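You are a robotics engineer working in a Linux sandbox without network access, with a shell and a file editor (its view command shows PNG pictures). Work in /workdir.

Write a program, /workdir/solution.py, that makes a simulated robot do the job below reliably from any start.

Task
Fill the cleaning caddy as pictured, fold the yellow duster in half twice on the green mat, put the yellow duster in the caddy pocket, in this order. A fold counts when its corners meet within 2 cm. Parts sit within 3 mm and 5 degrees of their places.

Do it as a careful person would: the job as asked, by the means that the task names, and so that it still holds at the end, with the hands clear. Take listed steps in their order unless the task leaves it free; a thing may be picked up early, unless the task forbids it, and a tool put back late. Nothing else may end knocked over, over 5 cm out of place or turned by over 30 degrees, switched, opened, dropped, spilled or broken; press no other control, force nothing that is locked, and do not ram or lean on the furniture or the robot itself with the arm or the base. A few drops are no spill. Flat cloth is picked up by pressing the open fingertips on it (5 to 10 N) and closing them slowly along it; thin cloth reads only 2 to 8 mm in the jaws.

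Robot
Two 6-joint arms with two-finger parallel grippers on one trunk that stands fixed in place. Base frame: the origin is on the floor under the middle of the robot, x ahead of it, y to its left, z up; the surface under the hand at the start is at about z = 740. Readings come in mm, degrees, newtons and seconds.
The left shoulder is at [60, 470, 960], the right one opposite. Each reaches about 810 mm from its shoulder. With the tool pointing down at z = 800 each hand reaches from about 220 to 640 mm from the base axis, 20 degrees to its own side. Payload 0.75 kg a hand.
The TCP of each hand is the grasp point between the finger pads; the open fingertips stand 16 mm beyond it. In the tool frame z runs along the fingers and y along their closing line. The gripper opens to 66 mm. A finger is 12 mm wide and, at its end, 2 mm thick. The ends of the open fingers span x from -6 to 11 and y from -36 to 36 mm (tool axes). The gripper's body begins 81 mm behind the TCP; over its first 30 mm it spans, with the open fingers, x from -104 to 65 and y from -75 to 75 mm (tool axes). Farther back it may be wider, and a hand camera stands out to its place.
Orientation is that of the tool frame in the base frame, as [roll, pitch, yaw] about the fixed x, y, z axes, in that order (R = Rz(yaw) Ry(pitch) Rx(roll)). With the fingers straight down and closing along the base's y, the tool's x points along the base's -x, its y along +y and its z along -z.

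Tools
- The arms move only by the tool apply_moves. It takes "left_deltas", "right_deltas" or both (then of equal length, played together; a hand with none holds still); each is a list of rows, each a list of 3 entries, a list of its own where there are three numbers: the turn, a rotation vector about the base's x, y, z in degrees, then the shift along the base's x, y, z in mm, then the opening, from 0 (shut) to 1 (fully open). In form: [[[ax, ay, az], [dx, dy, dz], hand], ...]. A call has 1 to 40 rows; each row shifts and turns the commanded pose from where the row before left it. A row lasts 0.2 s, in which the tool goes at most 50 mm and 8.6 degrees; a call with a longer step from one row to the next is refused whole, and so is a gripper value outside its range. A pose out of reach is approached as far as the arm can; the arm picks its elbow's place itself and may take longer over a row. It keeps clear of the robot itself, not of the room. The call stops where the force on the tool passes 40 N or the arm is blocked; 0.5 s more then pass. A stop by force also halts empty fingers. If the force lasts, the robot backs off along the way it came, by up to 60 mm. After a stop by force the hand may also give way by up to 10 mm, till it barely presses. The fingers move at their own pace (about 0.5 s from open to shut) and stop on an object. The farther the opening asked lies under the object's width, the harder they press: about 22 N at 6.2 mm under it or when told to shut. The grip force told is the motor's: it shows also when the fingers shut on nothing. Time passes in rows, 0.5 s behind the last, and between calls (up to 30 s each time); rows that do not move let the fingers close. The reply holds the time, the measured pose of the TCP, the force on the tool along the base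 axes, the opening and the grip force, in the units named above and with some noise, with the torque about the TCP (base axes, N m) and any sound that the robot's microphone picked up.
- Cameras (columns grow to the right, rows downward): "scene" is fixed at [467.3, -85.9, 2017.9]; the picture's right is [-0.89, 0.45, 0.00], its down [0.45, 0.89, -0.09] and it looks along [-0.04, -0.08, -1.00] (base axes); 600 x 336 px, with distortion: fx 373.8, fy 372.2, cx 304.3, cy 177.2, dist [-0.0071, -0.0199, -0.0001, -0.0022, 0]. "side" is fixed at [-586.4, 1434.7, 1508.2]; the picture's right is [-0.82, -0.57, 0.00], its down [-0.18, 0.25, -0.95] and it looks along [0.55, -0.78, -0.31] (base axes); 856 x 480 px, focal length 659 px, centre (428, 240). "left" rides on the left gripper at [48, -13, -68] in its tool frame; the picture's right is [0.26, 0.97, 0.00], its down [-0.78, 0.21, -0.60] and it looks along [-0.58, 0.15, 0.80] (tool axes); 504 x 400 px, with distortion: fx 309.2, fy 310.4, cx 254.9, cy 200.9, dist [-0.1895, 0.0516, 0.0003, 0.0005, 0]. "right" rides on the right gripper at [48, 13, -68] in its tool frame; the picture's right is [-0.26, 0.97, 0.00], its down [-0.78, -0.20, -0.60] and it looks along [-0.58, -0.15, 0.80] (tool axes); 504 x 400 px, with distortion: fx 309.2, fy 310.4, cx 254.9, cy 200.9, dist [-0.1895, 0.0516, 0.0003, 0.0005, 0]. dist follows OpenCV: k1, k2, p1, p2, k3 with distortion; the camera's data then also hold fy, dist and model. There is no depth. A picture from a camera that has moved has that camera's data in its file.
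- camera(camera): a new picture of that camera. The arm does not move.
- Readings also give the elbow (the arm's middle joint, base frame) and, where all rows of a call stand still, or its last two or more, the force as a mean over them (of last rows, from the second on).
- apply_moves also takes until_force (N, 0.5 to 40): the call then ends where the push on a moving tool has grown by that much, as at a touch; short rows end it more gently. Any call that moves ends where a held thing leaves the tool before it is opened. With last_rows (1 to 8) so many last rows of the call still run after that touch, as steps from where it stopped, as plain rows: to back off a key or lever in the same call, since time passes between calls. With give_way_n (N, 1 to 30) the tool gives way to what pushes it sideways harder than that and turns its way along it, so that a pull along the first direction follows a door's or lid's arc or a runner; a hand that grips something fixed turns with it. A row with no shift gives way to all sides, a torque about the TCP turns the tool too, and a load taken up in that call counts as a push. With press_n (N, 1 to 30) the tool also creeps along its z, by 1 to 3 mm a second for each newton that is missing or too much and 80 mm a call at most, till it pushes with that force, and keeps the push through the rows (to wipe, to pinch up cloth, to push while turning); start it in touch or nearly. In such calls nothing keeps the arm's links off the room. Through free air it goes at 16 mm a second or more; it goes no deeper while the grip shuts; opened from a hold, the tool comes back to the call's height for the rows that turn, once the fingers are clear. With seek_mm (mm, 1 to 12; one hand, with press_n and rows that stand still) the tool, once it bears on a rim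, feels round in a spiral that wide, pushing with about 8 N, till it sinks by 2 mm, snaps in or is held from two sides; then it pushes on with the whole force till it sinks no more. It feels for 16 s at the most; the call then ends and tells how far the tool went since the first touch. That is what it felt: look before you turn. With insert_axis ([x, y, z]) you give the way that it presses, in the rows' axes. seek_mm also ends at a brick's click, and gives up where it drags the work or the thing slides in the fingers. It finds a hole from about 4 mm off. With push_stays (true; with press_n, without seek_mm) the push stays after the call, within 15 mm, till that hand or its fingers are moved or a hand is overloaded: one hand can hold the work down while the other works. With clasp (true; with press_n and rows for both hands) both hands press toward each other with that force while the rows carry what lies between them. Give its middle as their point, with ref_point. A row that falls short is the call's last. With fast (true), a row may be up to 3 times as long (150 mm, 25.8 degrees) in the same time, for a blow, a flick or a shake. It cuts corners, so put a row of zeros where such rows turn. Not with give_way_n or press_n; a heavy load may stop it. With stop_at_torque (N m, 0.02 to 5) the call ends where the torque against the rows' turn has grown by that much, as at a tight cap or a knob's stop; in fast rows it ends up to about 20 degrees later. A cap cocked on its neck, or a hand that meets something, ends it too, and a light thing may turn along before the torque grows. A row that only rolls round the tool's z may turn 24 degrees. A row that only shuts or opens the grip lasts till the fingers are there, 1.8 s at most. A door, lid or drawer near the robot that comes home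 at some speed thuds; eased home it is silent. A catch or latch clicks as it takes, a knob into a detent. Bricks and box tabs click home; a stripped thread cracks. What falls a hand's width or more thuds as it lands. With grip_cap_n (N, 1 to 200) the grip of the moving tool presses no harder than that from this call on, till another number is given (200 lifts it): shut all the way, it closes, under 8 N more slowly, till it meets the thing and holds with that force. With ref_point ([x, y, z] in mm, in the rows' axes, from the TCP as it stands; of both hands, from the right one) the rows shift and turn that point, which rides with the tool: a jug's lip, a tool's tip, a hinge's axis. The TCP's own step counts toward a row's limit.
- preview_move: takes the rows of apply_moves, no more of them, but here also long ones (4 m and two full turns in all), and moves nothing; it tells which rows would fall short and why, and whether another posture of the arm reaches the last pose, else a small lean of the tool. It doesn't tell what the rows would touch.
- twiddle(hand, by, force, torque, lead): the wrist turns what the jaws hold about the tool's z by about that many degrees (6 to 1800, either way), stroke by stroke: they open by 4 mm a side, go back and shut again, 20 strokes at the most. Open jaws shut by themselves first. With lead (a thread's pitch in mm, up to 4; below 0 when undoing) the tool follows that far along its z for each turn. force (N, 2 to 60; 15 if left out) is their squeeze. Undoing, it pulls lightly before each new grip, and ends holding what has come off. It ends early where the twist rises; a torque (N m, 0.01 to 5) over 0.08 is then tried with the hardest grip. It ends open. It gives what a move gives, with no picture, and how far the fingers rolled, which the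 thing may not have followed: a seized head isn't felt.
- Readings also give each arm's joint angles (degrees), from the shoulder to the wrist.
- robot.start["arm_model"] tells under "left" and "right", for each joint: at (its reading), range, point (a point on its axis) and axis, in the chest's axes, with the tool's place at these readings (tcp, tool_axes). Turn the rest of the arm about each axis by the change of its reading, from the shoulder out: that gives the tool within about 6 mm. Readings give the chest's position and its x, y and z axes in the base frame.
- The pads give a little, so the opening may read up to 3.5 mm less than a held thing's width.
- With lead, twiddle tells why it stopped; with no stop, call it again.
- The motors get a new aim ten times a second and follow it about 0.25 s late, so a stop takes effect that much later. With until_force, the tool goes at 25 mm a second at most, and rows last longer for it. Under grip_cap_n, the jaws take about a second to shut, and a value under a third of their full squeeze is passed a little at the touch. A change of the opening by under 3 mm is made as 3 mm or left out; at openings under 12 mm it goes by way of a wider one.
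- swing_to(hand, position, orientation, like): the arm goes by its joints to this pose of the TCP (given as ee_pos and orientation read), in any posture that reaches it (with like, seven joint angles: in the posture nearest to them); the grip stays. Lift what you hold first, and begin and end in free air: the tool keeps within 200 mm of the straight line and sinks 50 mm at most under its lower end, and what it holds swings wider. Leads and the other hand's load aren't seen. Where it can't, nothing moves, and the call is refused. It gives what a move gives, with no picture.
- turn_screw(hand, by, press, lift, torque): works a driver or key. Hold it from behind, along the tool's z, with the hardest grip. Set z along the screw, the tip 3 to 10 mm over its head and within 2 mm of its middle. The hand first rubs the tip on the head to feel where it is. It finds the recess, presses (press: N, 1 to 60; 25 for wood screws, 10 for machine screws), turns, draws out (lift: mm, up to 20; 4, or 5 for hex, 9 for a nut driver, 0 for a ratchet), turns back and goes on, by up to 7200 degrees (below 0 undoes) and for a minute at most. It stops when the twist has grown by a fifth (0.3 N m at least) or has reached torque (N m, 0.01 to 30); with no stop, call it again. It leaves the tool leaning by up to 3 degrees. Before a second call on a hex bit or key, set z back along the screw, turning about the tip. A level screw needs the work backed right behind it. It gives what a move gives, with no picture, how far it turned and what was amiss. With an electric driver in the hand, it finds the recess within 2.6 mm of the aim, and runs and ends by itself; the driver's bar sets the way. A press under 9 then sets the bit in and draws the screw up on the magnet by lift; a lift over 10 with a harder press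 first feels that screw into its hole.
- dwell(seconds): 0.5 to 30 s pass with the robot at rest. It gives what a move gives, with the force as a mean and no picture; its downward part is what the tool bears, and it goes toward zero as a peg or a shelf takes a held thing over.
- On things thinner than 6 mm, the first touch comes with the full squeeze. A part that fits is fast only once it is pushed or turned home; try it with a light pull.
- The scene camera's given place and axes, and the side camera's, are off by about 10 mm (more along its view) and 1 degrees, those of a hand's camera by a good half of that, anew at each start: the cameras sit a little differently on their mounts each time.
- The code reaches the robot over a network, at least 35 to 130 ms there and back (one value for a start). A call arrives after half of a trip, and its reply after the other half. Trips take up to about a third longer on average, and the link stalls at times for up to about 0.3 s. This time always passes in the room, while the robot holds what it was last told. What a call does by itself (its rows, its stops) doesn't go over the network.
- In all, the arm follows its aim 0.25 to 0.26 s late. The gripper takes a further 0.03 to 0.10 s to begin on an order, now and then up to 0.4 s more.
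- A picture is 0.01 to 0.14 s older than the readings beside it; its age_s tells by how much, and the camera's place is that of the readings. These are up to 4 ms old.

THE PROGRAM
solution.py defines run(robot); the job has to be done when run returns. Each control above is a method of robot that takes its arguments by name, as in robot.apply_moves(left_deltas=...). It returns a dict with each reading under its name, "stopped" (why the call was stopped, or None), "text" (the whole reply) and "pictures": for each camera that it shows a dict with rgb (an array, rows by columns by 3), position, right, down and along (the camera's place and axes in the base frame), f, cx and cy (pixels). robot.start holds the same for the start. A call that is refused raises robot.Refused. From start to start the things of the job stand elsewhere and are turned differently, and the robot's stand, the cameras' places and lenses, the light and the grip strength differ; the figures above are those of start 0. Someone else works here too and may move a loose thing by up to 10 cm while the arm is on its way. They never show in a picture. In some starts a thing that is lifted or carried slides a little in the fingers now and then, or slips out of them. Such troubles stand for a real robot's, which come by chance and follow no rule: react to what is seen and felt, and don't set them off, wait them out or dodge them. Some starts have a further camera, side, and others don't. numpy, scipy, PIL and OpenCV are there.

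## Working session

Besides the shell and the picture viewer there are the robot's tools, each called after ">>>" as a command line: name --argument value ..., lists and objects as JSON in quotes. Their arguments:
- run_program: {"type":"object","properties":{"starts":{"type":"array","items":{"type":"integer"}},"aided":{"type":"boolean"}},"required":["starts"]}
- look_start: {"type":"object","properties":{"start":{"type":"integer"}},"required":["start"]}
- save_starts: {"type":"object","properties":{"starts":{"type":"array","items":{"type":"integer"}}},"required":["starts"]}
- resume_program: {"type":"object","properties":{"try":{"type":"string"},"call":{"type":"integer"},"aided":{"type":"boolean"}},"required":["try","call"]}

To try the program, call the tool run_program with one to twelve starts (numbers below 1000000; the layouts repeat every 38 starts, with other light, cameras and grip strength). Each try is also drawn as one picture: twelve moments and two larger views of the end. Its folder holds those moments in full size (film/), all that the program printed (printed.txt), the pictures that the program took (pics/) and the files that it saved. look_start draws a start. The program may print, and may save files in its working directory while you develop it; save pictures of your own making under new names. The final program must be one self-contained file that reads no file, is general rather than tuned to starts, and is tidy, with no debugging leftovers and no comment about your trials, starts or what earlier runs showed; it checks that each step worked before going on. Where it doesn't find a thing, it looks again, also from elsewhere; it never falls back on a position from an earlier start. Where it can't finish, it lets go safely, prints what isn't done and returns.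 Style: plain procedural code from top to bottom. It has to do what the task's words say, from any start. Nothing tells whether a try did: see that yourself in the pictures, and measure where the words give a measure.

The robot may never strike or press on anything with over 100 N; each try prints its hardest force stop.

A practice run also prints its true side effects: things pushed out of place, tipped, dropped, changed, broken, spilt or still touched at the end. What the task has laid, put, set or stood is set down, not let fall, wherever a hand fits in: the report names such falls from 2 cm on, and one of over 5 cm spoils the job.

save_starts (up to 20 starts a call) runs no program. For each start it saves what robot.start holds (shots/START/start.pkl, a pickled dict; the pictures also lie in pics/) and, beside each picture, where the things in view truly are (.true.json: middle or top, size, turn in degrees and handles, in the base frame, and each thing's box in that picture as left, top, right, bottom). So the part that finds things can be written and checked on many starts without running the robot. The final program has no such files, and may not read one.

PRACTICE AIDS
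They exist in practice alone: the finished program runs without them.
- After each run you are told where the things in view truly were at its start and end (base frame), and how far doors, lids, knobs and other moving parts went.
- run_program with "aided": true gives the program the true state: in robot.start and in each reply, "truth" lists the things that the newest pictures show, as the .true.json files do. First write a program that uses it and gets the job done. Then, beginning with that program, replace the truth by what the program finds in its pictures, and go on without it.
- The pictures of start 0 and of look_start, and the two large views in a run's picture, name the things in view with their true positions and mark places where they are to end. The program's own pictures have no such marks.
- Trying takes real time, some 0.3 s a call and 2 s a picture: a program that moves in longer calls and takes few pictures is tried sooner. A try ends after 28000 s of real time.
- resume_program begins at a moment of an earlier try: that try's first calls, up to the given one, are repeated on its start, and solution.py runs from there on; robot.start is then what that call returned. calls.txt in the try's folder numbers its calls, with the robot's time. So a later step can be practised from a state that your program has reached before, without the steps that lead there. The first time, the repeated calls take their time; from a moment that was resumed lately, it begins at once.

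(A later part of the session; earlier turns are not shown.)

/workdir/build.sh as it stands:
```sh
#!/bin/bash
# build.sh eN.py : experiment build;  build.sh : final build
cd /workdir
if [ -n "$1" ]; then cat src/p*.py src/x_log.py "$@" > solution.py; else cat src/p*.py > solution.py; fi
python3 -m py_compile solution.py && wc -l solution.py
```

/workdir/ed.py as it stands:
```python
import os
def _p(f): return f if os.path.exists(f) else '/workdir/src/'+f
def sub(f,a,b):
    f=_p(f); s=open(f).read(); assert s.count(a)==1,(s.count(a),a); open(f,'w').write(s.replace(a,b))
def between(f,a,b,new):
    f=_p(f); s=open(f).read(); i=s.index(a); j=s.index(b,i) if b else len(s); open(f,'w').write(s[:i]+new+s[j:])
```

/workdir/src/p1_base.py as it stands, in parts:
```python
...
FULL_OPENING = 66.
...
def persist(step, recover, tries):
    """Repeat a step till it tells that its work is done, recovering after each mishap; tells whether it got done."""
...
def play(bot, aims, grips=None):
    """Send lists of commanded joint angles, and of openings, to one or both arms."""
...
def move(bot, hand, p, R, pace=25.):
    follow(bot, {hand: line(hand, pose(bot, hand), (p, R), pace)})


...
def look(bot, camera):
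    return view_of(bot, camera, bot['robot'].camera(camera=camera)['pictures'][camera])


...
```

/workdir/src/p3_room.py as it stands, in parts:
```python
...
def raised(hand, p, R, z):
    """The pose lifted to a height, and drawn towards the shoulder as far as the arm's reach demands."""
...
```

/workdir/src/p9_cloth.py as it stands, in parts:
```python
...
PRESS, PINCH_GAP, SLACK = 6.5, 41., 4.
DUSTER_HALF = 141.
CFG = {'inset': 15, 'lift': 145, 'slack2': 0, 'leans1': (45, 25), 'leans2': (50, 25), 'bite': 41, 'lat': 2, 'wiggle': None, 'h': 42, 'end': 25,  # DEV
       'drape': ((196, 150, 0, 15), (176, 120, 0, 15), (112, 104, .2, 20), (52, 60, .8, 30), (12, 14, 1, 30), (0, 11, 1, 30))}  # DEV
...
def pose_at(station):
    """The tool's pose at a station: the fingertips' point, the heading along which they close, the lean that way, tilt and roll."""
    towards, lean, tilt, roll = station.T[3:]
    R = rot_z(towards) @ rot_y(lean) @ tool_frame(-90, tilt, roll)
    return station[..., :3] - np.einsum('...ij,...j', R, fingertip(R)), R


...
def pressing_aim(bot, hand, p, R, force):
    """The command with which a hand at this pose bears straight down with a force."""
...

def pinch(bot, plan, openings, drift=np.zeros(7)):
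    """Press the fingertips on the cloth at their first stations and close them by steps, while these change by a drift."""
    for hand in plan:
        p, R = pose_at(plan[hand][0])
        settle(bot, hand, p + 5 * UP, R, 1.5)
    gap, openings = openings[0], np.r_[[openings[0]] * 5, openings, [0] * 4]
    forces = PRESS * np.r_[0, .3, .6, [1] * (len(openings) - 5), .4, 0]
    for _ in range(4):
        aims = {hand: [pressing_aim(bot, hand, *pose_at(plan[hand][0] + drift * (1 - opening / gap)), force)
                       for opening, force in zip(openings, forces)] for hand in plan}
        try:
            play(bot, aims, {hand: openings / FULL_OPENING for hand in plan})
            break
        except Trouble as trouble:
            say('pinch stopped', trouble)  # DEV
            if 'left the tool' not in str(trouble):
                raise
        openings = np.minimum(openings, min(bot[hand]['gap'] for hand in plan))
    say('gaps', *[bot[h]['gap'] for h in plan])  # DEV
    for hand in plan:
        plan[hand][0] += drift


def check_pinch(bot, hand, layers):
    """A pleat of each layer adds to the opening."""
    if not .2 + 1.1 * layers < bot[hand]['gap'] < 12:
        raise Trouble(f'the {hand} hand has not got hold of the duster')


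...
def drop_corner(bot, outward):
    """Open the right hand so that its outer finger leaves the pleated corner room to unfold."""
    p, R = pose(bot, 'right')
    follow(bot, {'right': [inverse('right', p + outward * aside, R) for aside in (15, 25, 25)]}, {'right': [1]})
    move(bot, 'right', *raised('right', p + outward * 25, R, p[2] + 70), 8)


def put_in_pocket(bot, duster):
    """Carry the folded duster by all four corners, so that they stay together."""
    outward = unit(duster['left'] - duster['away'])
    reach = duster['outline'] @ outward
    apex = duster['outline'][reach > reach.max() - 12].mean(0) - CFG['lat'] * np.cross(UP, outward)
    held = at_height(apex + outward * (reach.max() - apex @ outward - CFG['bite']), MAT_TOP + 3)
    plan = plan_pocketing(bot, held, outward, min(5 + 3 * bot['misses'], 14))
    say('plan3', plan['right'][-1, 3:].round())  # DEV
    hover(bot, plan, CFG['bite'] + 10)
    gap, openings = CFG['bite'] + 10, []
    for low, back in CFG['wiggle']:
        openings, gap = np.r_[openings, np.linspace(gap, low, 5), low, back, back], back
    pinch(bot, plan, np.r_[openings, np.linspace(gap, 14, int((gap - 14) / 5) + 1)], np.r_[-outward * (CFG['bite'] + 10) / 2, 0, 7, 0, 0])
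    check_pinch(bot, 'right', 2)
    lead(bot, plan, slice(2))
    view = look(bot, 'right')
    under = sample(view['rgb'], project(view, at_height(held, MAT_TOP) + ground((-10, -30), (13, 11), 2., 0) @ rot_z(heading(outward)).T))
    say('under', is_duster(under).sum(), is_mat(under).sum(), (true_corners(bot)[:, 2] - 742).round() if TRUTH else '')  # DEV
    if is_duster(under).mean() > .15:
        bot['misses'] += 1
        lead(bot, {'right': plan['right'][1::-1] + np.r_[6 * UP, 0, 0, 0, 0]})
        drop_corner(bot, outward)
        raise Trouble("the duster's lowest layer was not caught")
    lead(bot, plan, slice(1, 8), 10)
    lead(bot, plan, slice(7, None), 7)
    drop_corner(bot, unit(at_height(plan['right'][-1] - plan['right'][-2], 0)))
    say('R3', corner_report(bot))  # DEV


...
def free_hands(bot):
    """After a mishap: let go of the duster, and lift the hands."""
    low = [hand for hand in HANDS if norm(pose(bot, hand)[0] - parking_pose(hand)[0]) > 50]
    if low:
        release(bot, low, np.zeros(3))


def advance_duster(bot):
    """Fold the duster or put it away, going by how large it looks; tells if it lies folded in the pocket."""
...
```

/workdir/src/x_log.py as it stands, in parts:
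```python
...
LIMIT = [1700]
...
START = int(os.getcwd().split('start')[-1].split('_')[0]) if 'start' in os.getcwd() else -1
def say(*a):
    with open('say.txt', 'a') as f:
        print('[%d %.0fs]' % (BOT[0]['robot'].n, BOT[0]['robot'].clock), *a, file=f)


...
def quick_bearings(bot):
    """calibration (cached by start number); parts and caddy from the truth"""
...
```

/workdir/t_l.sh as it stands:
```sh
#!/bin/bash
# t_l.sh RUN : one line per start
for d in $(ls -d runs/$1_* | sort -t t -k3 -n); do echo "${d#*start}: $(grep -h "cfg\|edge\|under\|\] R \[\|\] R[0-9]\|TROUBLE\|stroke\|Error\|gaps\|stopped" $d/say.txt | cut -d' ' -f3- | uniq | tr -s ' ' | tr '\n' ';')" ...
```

```bash
cd /workdir && for r in 047 048 049 050; do echo == $r; ./t_l.sh $r | sed 's/gaps [0-9.]* [0-9.]*;R1[^;]*;//; s/stopped in row[^;]*;/;/g; s/under [0-9]* [0-9]* //g' | cut -c1-260; done; cat e33.py e32.py | grep -v '^$'
```

```text
== 047
0: cfg 0;pinch stopped ; the commanded pose is now the measured one;gaps 4.6 6.1;R [ 8 11 6] [-17 -7 -8] z749 max 19;gaps 4.9;under 0.16 [ 76. 100. 79. 71.];R3 [-1 6 1] [-20 -3 -2] z760 max 22
19: cfg 0;gaps 5.0 1.9;R [ 7 13 6] [-9 0 -2] z749 max 13;gaps 4.3;under 0.29 [ 77. 101. 79. 78.];R3 [10 13 8] [-16 -5 -3] z753 max 20
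154: cfg 0;gaps 2.2 1.8;TROUBLE the left hand has not got hold of the duster;gaps 3.7 4.0;R [14 5 11] [-15 8 -8] z749 max 24;gaps 4.2;under 0.10 [ 76. 103. 79. 86.];R3 [11 4 9] [-17 11 2] z756 max 29
168: cfg 0;gaps 5.3 1.7;R [10 17 14] [-13 -6 -8] z749 max 18;gaps 3.4;under 0.31 [ 1. 97. 81. 72.];R3 [56 72 72] [-62 -44 -43] z750 max 84
1: cfg 1;gaps 3.6 3.6;R [ 7 13 7] [-12 -9 -9] z749 max 17;gaps 3.6;under 0.20 [ 83. 105. 100. 86.];R3 [ 7 11 1] [-14 -1 -1] z758 max 17
22: cfg 1;gaps 3.2 1.9;R [10 15 6] [-11 -3 -3] z749 max 15;gaps 4.6;under 0.14 [80. 94. 79. 72.];R3 [ 6 13 3] [-12 6 7] z751 max 19
155: cfg 1;gaps 6.3 2.0;R [ 6 13 5] [-8 -8 -7] z749 max 15;gaps 5.0;under 0.08 [ 80. 101. 79. 76.];R3 [ 8 12 6] [-18 -14 -7] z758 max 20
170: cfg 1;gaps 5.4 3.5;R [ 8 13 1] [-11 -2 -2] z749 max 14;gaps 4.5;under 0.18 [ 77. 102. 96. 75.];R3 [ 9 11 -3] [-14 7 9] z759 max 27
7: cfg 2;gaps 5.7 4.4;R [ 4 20 14] [-20 -7 -1] z745 max 21;gaps 4.4;under 0.18 [81. 80. 75. 76.];R3 [ 5 13 4] [-18 -3 -9] z752 max 19
9: cfg 2;pinch stopped ; the commanded pose is now the measured one;gaps 3.8 7.0;R [14 22 16] [-26 -16 -13] z748 max 30;gaps 3.5;under 0.20 [ 83. 103. 98. 72.];R3 [ 8 20 14] [-33 -13 -17] z766 max 34
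162: cfg 2;gaps 5.0 4.4;R [ 6 21 13] [-25 -11 -3] z746 max 26;gaps 4.0;under 0.12 [ 83. 102. 97. 79.];R3 [10 14 9] [-32 -14 -5] z754 max 34
175: cfg 2;pinch stopped ; the commanded pose is now the measured one;gaps 4.3 4.0;R [13 21 13] [-25 -19 -13] z748 max 28;gaps 3.3;under 0.06 [80. 85. 96. 71.];R3 [ 0 18 11] [-34 -18 -16] z762 max 37
== 048
0: cfg 0;gaps 3.8 4.6;R [18 22 21] [-18 -11 -23] z748 max 31;gaps 3.4;[ 1. 103. 81. 71.];TROUBLE the duster's lowest layer was not caught;R [ 7 16 17] [-24 -10 -16] z764 max 31;gaps 3.8;[ 1. 102. 76. 72.];TROUBLE the duster's lowest layer was not caught;R [ 9 
19: cfg 0;gaps 4.9 1.9;R [13 17 16] [-16 -7 -16] z748 max 23;gaps 5.0;[78. 86. 80. 79.];R3 [18 17 7] [-23 -10 -16] z752 max 29
154: cfg 0;gaps 2.0 3.3;TROUBLE the left hand has not got hold of the duster;gaps 3.3 4.4;R [18 12 26] [-16 2 -27] z746 max 38;gaps 4.2;[ 79. 100. 77. 71.];R3 [12 9 25] [-29 -2 -26] z759 max 38
168: cfg 0;gaps 2.0 1.7;TROUBLE the left hand has not got hold of the duster;gaps 3.4 5.0;R [16 17 6] [-17 -6 -5] z749 max 23;gaps 4.2;[ 1. 86. 74. 72.];TROUBLE the duster's lowest layer was not caught;R [ 0 -3 -4] [-24 -8 -7] z761 max 24;pinch stopped ; the c
1: cfg 1;gaps 2.2 2.0;TROUBLE the left hand has not got hold of the duster;gaps 4.2 5.0;R [11 4 7] [-12 4 -12] z749 max 17;gaps 3.9;[ 76. 103. 82. 74.];R3 [3 4 2] [-24 -3 -14] z761 max 24
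22: cfg 1;gaps 2.1 1.9;TROUBLE the left hand has not got hold of the duster;gaps 3.5 1.9;R [ 4 -2 4] [-5 16 -4] z749 max 22;gaps 5.0;[ 81. 104. 79. 90.];R3 [ 4 -5 -2] [-6 13 1] z755 max 21
155: cfg 1;gaps 2.6 3.6;R [ 7 10 10] [ -4 -1 -11] z749 max 16;gaps 4.0;[ 74. 100. 93. 72.];R3 [ 0 10 9] [-20 -7 -14] z767 max 26
170: cfg 1;gaps 2.2 1.9;TROUBLE the left hand has not got hold of the duster;gaps 2.2 2.8;TROUBLE the left hand has not got hold of the duster;gaps 4.2 2.9;R [3 9 1] [2 3 0] z749 max 9;gaps 3.2;[ 1. 102. 97. 74.];TROUBLE the duster's lowest layer was not caugh
7: cfg 2;gaps 4.8 1.8;R [17 19 21] [ -6 -1 -16] z747 max 27;gaps 4.6;[ 76. 101. 79. 72.];R3 [11 20 24] [-25 -14 -26] z760 max 36
9: cfg 2;gaps 3.5 1.9;R [16 20 19] [-14 -4 -17] z748 max 26;gaps 4.2;[ 1. 105. 82. 76.];TROUBLE the duster's lowest layer was not caught;R [ 6 17 20] [-23 -9 -18] z763 max 33;gaps 3.5;[ 1. 105. 80. 73.];TROUBLE the duster's lowest layer was not caught;R [ 6 19
162: cfg 2;gaps 2.0 1.8;TROUBLE the left hand has not got hold of the duster;gaps 1.8 2.2;TROUBLE the left hand has not got hold of the duster;gaps 2.8 4.4;R [20 23 28] [-11 -3 -21] z747 max 35;gaps 5.4;[ 1. 105. 98. 80.];TROUBLE the duster's lowest layer was 
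175: cfg 2;pinch stopped ; the commanded pose is now the measured one;gaps 3.6 2.0;R [ 6 12 2] [-9 -4 -3] z749 max 13;gaps 4.6;[ 79. 102. 81. 75.];R3 [ 1 13 5] [-16 0 3] z757 max 22
== 049
7: cfg 0;gaps 6.2 2.0;R [ 9 13 5] [-12 -4 -7] z749 max 15;gaps 4.6;[ 79. 103. 81. 74.];R3 [2 9 0] [-19 -6 -2] z763 max 23
154: cfg 0;gaps 3.3 1.8;R [ 6 14 7] [-8 -3 -4] z749 max 14;gaps 3.5;[ 79. 102. 98. 83.];R3 [ 5 13 3] [-14 -5 -7] z756 max 15
170: cfg 0;gaps 3.3 1.9;R [ 5 10 0] [-5 2 3] z749 max 11;gaps 4.6;[76. 87. 78. 75.];R3 [ 4 9 -5] [-14 1 -2] z759 max 18
19: cfg 1;gaps 5.9 4.0;R [ 6 11 5] [-4 -3 -3] z749 max 12;gaps 5.0;[ 79. 100. 95. 74.];R3 [-4 10 1] [-18 -3 -4] z764 max 25
155: cfg 1;gaps 4.3 3.6;R [1 9 0] [-2 -3 -1] z749 max 10;gaps 5.0;[ 75. 102. 97. 76.];R3 [-1 7 1] [-14 -6 -5] z767 max 21
175: cfg 1;pinch stopped ; the commanded pose is now the measured one;gaps 4.3 3.6;R [3 9 1] [-1 -5 -2] z749 max 11;gaps 4.0;[76. 85. 93. 76.];R3 [ 7 10 -3] [-9 -7 -5] z755 max 15
0: cfg 2;gaps 6.1 4.6;R [ 2 10 2] [-5 -7 -8] z749 max 13;gaps 4.2;[ 76. 100. 95. 76.];R3 [-3 6 -4] [-9 -6 -7] z762 max 17
22: cfg 2;gaps 3.5 3.7;R [ 6 11 4] [-5 -2 -2] z749 max 12;gaps 5.3;[ 78. 105. 80. 75.];R3 [-5 1 -2] [-9 -4 -5] z752 max 10
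162: cfg 2;gaps 3.6 1.8;R [ 5 10 1] [-5 1 -1] z749 max 11;gaps 4.8;[ 75. 102. 79. 73.];R3 [ 1 10 3] [-18 -3 -1] z764 max 24
1: cfg 3;gaps 5.3 2.0;R [ 6 10 2] [-6 -4 -6] z749 max 11;gaps 4.2;[ 79. 102. 97. 76.];R3 [ 3 7 -3] [-15 -8 -7] z759 max 16
9: cfg 3;gaps 3.2 1.9;R [4 8 6] [-4 -2 -4] z749 max 9;gaps 4.5;[77. 91. 80. 76.];R3 [ 3 10 7] [-20 -8 -6] z755 max 20
168: cfg 3;gaps 3.1 2.0;R [ 8 12 5] [-6 2 -2] z749 max 12;gaps 4.2;[ 1. 100. 76. 74.];TROUBLE the duster's lowest layer was not caught;R [ 9 11 4] [-7 -2 -1] z760 max 18;pinch stopped ; the commanded pose is now the measured one;TROUBLE ; the commanded pose is
== 050
7: cfg 0;pinch stopped ; the commanded pose is now the measured one;gaps 5.5 2.0;R [ 6 11 4] [-7 0 -2] z749 max 12;gaps 4.8;[ 76. 103. 81. 74.];R3 [ 2 12 5] [-19 -7 -7] z765 max 23
168: cfg 0;gaps 3.1 2.0;R [ 5 11 4] [-5 0 -4] z749 max 11;gaps 4.5;[ 76. 102. 100. 74.];R3 [-6 6 2] [-16 -8 -13] z766 max 23;R [-6 6 2] [-16 -8 -13] z766 max 23;TROUBLE the duster does not lie neatly in the pocket;
170: cfg 0;gaps 2.9 1.9;R [10 12 4] [-5 -3 -5] z749 max 13;gaps 5.0;[ 78. 104. 100. 75.];R3 [ 7 14 11] [-9 4 3] z763 max 19
19: cfg 1;gaps 1.9 3.5;TROUBLE the left hand has not got hold of the duster;pinch stopped ; the commanded pose is now the measured one;gaps 4.2 2.4;R [27 11 1] [-24 -1 -3] z749 max 36;gaps 3.6;[ 2. 105. 95. 86.];TROUBLE the duster's lowest layer was not caught
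155: cfg 1;gaps 5.9 2.0;R [ 7 11 4] [-10 -9 -6] z749 max 15;gaps 5.0;[ 82. 110. 101. 92.];R3 [11 14 8] [-4 3 5] z757 max 15
175: cfg 1;gaps 4.0 2.6;R [5 9 2] [-5 -3 -5] z749 max 10;gaps 4.0;[ 78. 108. 102. 78.];R3 [10 11 1] [-12 -9 -10] z760 max 19
0: cfg 2;gaps 4.6 1.9;R [ 6 10 3] [-4 -2 -2] z749 max 11;gaps 4.9;[ 1. 91. 92. 76.];TROUBLE the duster's lowest layer was not caught;R [5 9 4] [-4 0 -1] z757 max 17;gaps 5.7;[ 74. 100. 95. 80.];R3 [ 9 12 4] [-12 -1 -1] z758 max 16;
22: cfg 2;gaps 3.2 1.9;R [ 8 12 8] [-5 2 -4] z749 max 12;gaps 4.8;[ 1. 93. 93. 77.];TROUBLE the duster's lowest layer was not caught;R [5 7 2] [-7 -4 -7] z771 max 29;gaps 3.4;[ 1. 89. 7. 2.];TROUBLE the duster's lowest layer was not caught;
162: cfg 2;gaps 4.6 1.8;R [ 7 10 3] [-6 1 -1] z749 max 10;gaps 4.2;[ 1. 93. 93. 74.];TROUBLE the duster's lowest layer was not caught;R [ 0 10 -2] [-13 1 -4] z772 max 29;gaps 4.4;[ 75. 105. 104. 77.];R3 [28 38 29] [-37 -26 -24] z758 max 47;
1: cfg 3;gaps 3.4 2.0;R [ 4 10 3] [-2 1 -1] z749 max 10;gaps 4.2;[ 1. 94. 92. 81.];TROUBLE the duster's lowest layer was not caught;R [ 4 11 3] [-4 0 -2] z761 max 18;pinch stopped ; the commanded pose is now the measured one;gaps 3.6;[ 76. 106. 101. 76.];R3 [2
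9: cfg 3;gaps 6.7 1.9;R [ 7 11 5] [-8 -2 -4] z749 max 12;gaps 4.2;[ 1. 101. 94. 79.];TROUBLE the duster's lowest layer was not caught;R [ 8 11 4] [-10 -4 -4] z762 max 22;gaps 3.5;[ 77. 108. 100. 85.];R3 [29 37 28] [-38 -26 -26] z757 max 48;
154: cfg 3;pinch stopped ; the commanded pose is now the measured one;gaps 3.1 2.9;R [ 6 11 5] [-3 -5 -8] z749 max 12;gaps 5.5;[75. 94. 93. 74.];R3 [ 2 10 5] [-15 -11 -11] z760 max 18;R [ 2 10 5] [-15 -11 -11] z760 max 18;TROUBLE the duster does not lie neatly
def experiment(bot):
    LIMIT[0] = 400
    k = STARTS.index(START) % 4
    CFG['bite'], CFG['wiggle'] = [(41, (20, 36)), (41, (28, 42)), (31, None), (33, (22, 34))][k]
    quick_bearings(bot)
    say('cfg', k)
    persist(lambda: advance_duster(bot), lambda: free_hands(bot), 4)
STARTS = [168, 155, 162, 154, 170, 175, 0, 1, 7, 19, 22, 9]
def experiment(bot):
    LIMIT[0] = 400
    k = STARTS.index(START) % 4
    CFG['leans2'] = (50, 25)
    CFG['drape'] = ((196, 150, 0, 15), (176, 120, 0, 15), (112, 104, .2, 20), (52, 60, .8, 30), (12, 14, 1, 30), (0, 11, 1, 30))
    CFG['leans1'], CFG['inset'] = [((15, 25), 9), ((15, 25), 13), ((40, 25), 12), ((40, 25), 16)][k]
    quick_bearings(bot)
    say('cfg', k)
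    persist(lambda: advance_duster(bot), lambda: free_hands(bot), 4)
STARTS = [154, 155, 162, 168, 170, 175, 0, 1, 7, 19, 22, 9]
```

```bash
cd /workdir && grep -n "grip_cap\|cap=" e*.py src/*.py src_bak_ctx*/p9*.py | cut -c1-220; grep -n "def play" -A32 src/p*.py; grep -n "def corner_report" -A14 src/x_log.py; grep -n "def fold_report" -A12 src/x_log.py
```

```text
e4.py:6:        a = r.apply_moves(left_deltas=still(46 / 66, 2), grip_cap_n=cap)
src/p1_base.py:253:def play(bot, aims, grips=None):
src/p1_base.py-254-    """Send lists of commanded joint angles, and of openings, to one or both arms."""
src/p1_base.py-255-    count = max(len(a) for a in aims.values())
src/p1_base.py-256-    rows, last = {hand: [] for hand in aims}, {hand: bot[hand]['aim'] for hand in aims}
src/p1_base.py-257-    for i in range(count):
src/p1_base.py-258-        goal = {hand: aims[hand][min(i, len(aims[hand]) - 1)] for hand in aims}
src/p1_base.py-259-        whole = [row_between(hand, last[hand], goal[hand], 0) for hand in aims]
src/p1_base.py-260-        parts = int(max(1, np.ceil(max(max(norm(spin) / 8, norm(shift) / 46) for spin, shift, _ in whole))))
src/p1_base.py-261-        for hand in aims:
src/p1_base.py-262-            if grips and hand in grips:
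src/p1_base.py-263-                bot[hand]['grip'] = grips[hand][min(i, len(grips[hand]) - 1)]
src/p1_base.py-264-            between = np.linspace(last[hand], goal[hand], parts + 1)
src/p1_base.py-265-            rows[hand] += [row_between(hand, a, b, bot[hand]['grip']) for a, b in zip(between, between[1:])]
src/p1_base.py-266-        last = goal
src/p1_base.py-267-    for hand in aims:
src/p1_base.py-268-        bot[hand]['aim'] = last[hand]
src/p1_base.py-269-    for first in range(0, len(rows[hand]), 40):
src/p1_base.py-270-        deltas = {hand + '_deltas': rows[hand][first:first + 40] for hand in aims}
src/p1_base.py-271-        note_readings(bot, bot['robot'].apply_moves(**deltas))
src/p1_base.py-272-        if bot['stopped']:
src/p1_base.py-273-            break
src/p1_base.py-274-    lost = [hand for hand in aims if bot['stopped'] or astray(bot[hand])]
src/p1_base.py-275-    short = any(norm(forward(hand, last[hand])[0] - forward(hand, bot[hand]['read'])[0]) > 25 for hand in lost)
src/p1_base.py-276-    reason = bot['stopped'] or short and 'an arm fell short of its goal'
src/p1_base.py-277-    for hand in lost:
src/p1_base.py-278-        say('   anchor', hand, bot[hand]['aim'] - bot[hand]['read'])  # DEV
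src/p1_base.py-279-        anchor(bot, hand)
src/p1_base.py-280-    if reason:
src/p1_base.py-281-        raise Trouble(reason)
src/p1_base.py-282-
src/p1_base.py-283-
src/p1_base.py-284-def follow(bot, paths, grips=None):
src/p1_base.py-285-    """Lead one or both arms along paths of joint angles."""
142:def corner_report(bot):
143-    if 'yellow duster' not in TRUTH or 'green mat' not in TRUTH:
144-        return ''
145-    T = true_corners(bot)
146-    out = unit(at_height(T.mean(0) - cal_point(bot, TRUTH['yellow duster']['centre']), 0))
147-    D = (T[[3, 2, 1]] - T[0]) @ rot_z(heading(out) + 45)
148-    worst = max(norm(a - b) for a in T for b in T)
149-    pairs = 'pairs %.0f %.0f' % (norm(T[0] - T[3]), norm(T[1] - T[2]))
150-    return pairs if worst > 200 else '%s %s z%.0f max %.0f' % (D[:, 0].round().astype(int), -D[:, 1].round().astype(int), T[:, 2].max(), worst)
151-
152-
153-def fold_report(bot):
154-    if not TRUTH:
155-        return ''
156-    T = true_corners(bot)
153:def fold_report(bot):
154-    if not TRUTH:
155-        return ''
156-    T = true_corners(bot)
157-    F = rot_z(heading(T[0] - T[1]) - 90)
158-    return '%s %s' % (((T[3] - T[0]) @ F)[:2].round().astype(int), ((T[2] - T[1]) @ F)[:2].round().astype(int))
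```

```bash
cd /workdir && ls runs/051_start170 runs/051_start170/pics runs/051_start170/film; cat runs/051_start170/calls.txt | tail -15 | cut -c1-200
```

```text
runs/051_start170:
bot.pkl
calls.txt
film
film.png
log.pkl
pics
printed.txt
say.txt
solution.py

runs/051_start170/film:
00_0s.png
01_6s.png
02_21s.png
03_35s.png
04_53s.png
05_76s.png
06_84s.png
07_112s.png
08_124s.png
09_133s.png
10_163s.png
11_172s.png

runs/051_start170/pics:
000_left.json
000_left.png
000_right.json
000_right.png
000_scene.json
000_scene.png
000_side.json
000_side.png
005_scene.json
005_scene.png
007_scene.json
007_scene.png
013_scene.json
013_scene.png
025_scene.json
025_scene.png
031_scene.json
031_scene.png
032_left.json
032_left.png
044_scene.json
044_scene.png
048_scene.json
048_scene.png
052_right.json
052_right.png
061_scene.json
061_scene.png
30 123.0 s apply_moves
31 124.5 s camera
32 131.7 s apply_moves
33 133.4 s apply_moves
34 133.4 s camera
35 142.1 s apply_moves
36 145.1 s apply_moves
37 145.1 s camera
38 153.8 s apply_moves
39 154.9 s apply_moves
40 162.7 s apply_moves
41 163.9 s apply_moves
42 166.3 s apply_moves
43 171.1 s apply_moves
44 172.4 s camera
```

```bash
cd /workdir && cat > /tmp/ed1.py <<'EOF'
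from ed import *
f='src/p1_base.py'
sub(f,"def play(bot, aims, grips=None):","def play(bot, aims, grips=None, **options):")
sub(f,"apply_moves(**deltas))","apply_moves(**deltas, **options))")
f='src/p9_cloth.py'
sub(f,"'wiggle': None,","'wiggle': [], 'cap': None,")
sub(f,"def pinch(bot, plan, openings, drift=np.zeros(7)):","def pinch(bot, plan, openings, drift=np.zeros(7), cap=None):")
sub(f,"""    for _ in range(4):
        aims = {hand: [pressing_aim""","""    if cap:  # DEV
        openings, forces = openings[:-4], forces[:-4]  # DEV
    for _ in range(4):
        aims = {hand: [pressing_aim""")
sub(f,"""    say('gaps', *[bot[h]['gap'] for h in plan])  # DEV
""","""    if cap:  # DEV
        aims = {hand: [pressing_aim(bot, hand, *pose_at(plan[hand][0] + drift), PRESS * f) for f in (.7, .5, .4, .3, .3, .3, .3, .3, .3, .2, .1, 0)] for hand in plan}  # DEV
        try:  # DEV
            play(bot, aims, {hand: [0 if cap > 0 else -cap / 66] for hand in plan}, **({'grip_cap_n': cap} if cap > 0 else {}))  # DEV
        except Trouble as trouble:  # DEV
            say('pinch stopped', trouble)  # DEV
    say('gaps', *[bot[h]['gap'] for h in plan])  # DEV
""")
sub(f,"0, 7, 0, 0])\n","0, 7, 0, 0], CFG['cap'])\n")
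sub(f,"< bot[hand]['gap'] < 12:","< bot[hand]['gap'] < 22:")
sub(f,"""    move(bot, 'right', *raised('right', p + outward * 25""","""    look(bot, 'right')  # DEV
    move(bot, 'right', *raised('right', p + outward * 25""")
EOF
PYTHONPATH=. python3 /tmp/ed1.py && cat > e35.py <<'EOF'


def experiment(bot):
    LIMIT[0] = 400
    k = STARTS.index(START) % 4
    CFG['cap'] = [2, 4, 8, -9][k]
    quick_bearings(bot)
    say('cfg', k)
    persist(lambda: advance_duster(bot), lambda: free_hands(bot), 4)


STARTS = [168, 155, 162, 154, 170, 175, 0, 1, 7, 19, 22, 9]
EOF
./build.sh e35.py; grep -n "class Spy" -A40 src/x_log.py | head -70; grep -n "def note_readings" -A16 src/p1_base.py
```

```text
2249 solution.py
11:class Spy:
12-    def __init__(self, robot):
13-        self.robot, self.start, self.Refused, self.clock, self.n = robot, robot.start, robot.Refused, 0, 0
14-        TRUTH.update({t['name']: t for t in robot.start.get('truth', [])})
15-
16-    def __getattr__(self, name):
17-        def call(**kw):
18-            if self.clock > LIMIT[0]:
19-                raise SystemError('time cap')
20-            r = getattr(self.robot, name)(**kw)
21-            self.n += 1
22-            for t in r.get('truth', []):
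23-                o = TRUTH.get(t['name'])
24-                if o and 'centre' in t and t['name'] in (*PARTS, 'cleaning caddy', 'yellow duster') and BOT and t['name'] not in TAG[0]:
25-                    if norm(np.subtract(t['centre'], o['centre'])) > 4:
26-                        say('!! MOVED', t['name'], o['centre'], t['centre'], t.get('tilt'), 'during', name, TAG[0])
27-            TRUTH.update({t['name']: t for t in r.get('truth', [])})
28-            self.clock = r.get('clock', self.clock)
29-            e = dict(call=name, n=self.n, kw=kw, reply={k: v for k, v in r.items() if k != 'text'}, clock=self.clock, tag=TAG[0])
30-            if BOT:
31-                e['bot'] = {h: {k: np.copy(v) for k, v in BOT[0][h].items() if k in ('aim', 'errors', 'gap', 'lead')} for h in HANDS}
32-                e['mat'] = BOT[0].get('mat')
33-                e['state'] = pickle.dumps({k: v for k, v in BOT[0].items() if k not in ('robot', 'ground')})
34-            LOG.append(e)
35-            return r
36-        return call
37-
38-
39-TAG, BOT, OFFSET = [''], [], [0]
40-import os
41-START = int(os.getcwd().split('start')[-1].split('_')[0]) if 'start' in os.getcwd() else -1
42-
43-
44-def say(*a):
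45-    with open('say.txt', 'a') as f:
46-        print('[%d %.0fs]' % (BOT[0]['robot'].n, BOT[0]['robot'].clock), *a, file=f)
47-
48-
49-real_run = run
50-
51-
149:def note_readings(bot, reply):
150-    for hand in HANDS:
151-        R = Rotation.from_euler('xyz', reply[hand + '_orientation'], degrees=True).as_matrix()
152-        bot[hand].update(read=inverse(hand, np.array(reply[hand + '_ee_pos']), R), gap=reply[hand + '_opening'],
153-                         squeeze=reply[hand + '_grip_force'], force=np.array(reply[hand + '_wrist_force']))
154-    bot['stopped'] = reply['stopped']
155-
156-
157-def wake(robot):
158-    """The program's picture of the robot: for each arm its readings, its last command and its calibration."""
159-    bot = {'robot': robot, 'gains': {}, 'misses': 0}
160-    for hand in HANDS:
161-        bot[hand] = {'errors': 0 * ERROR_SPREAD, 'grip': 1., 'holds': None, 'load': (), 'width': 0.}
162-    note_readings(bot, robot.start)
163-    for hand in HANDS:
164-        anchor(bot, hand)
165-    return bot
```

```bash
cd /workdir && cat > /tmp/ed1.py <<'EOF'
from ed import *
f='src/p9_cloth.py'
sub(f,"play(bot, aims, {hand: openings / FULL_OPENING for hand in plan})","play(bot, aims, {hand: openings / FULL_OPENING for hand in plan}, **({'grip_cap_n': 200} if cap and bot['misses'] else {}))")
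EOF
PYTHONPATH=. python3 /tmp/ed1.py && ./build.sh e35.py
```

```text
2249 solution.py
```

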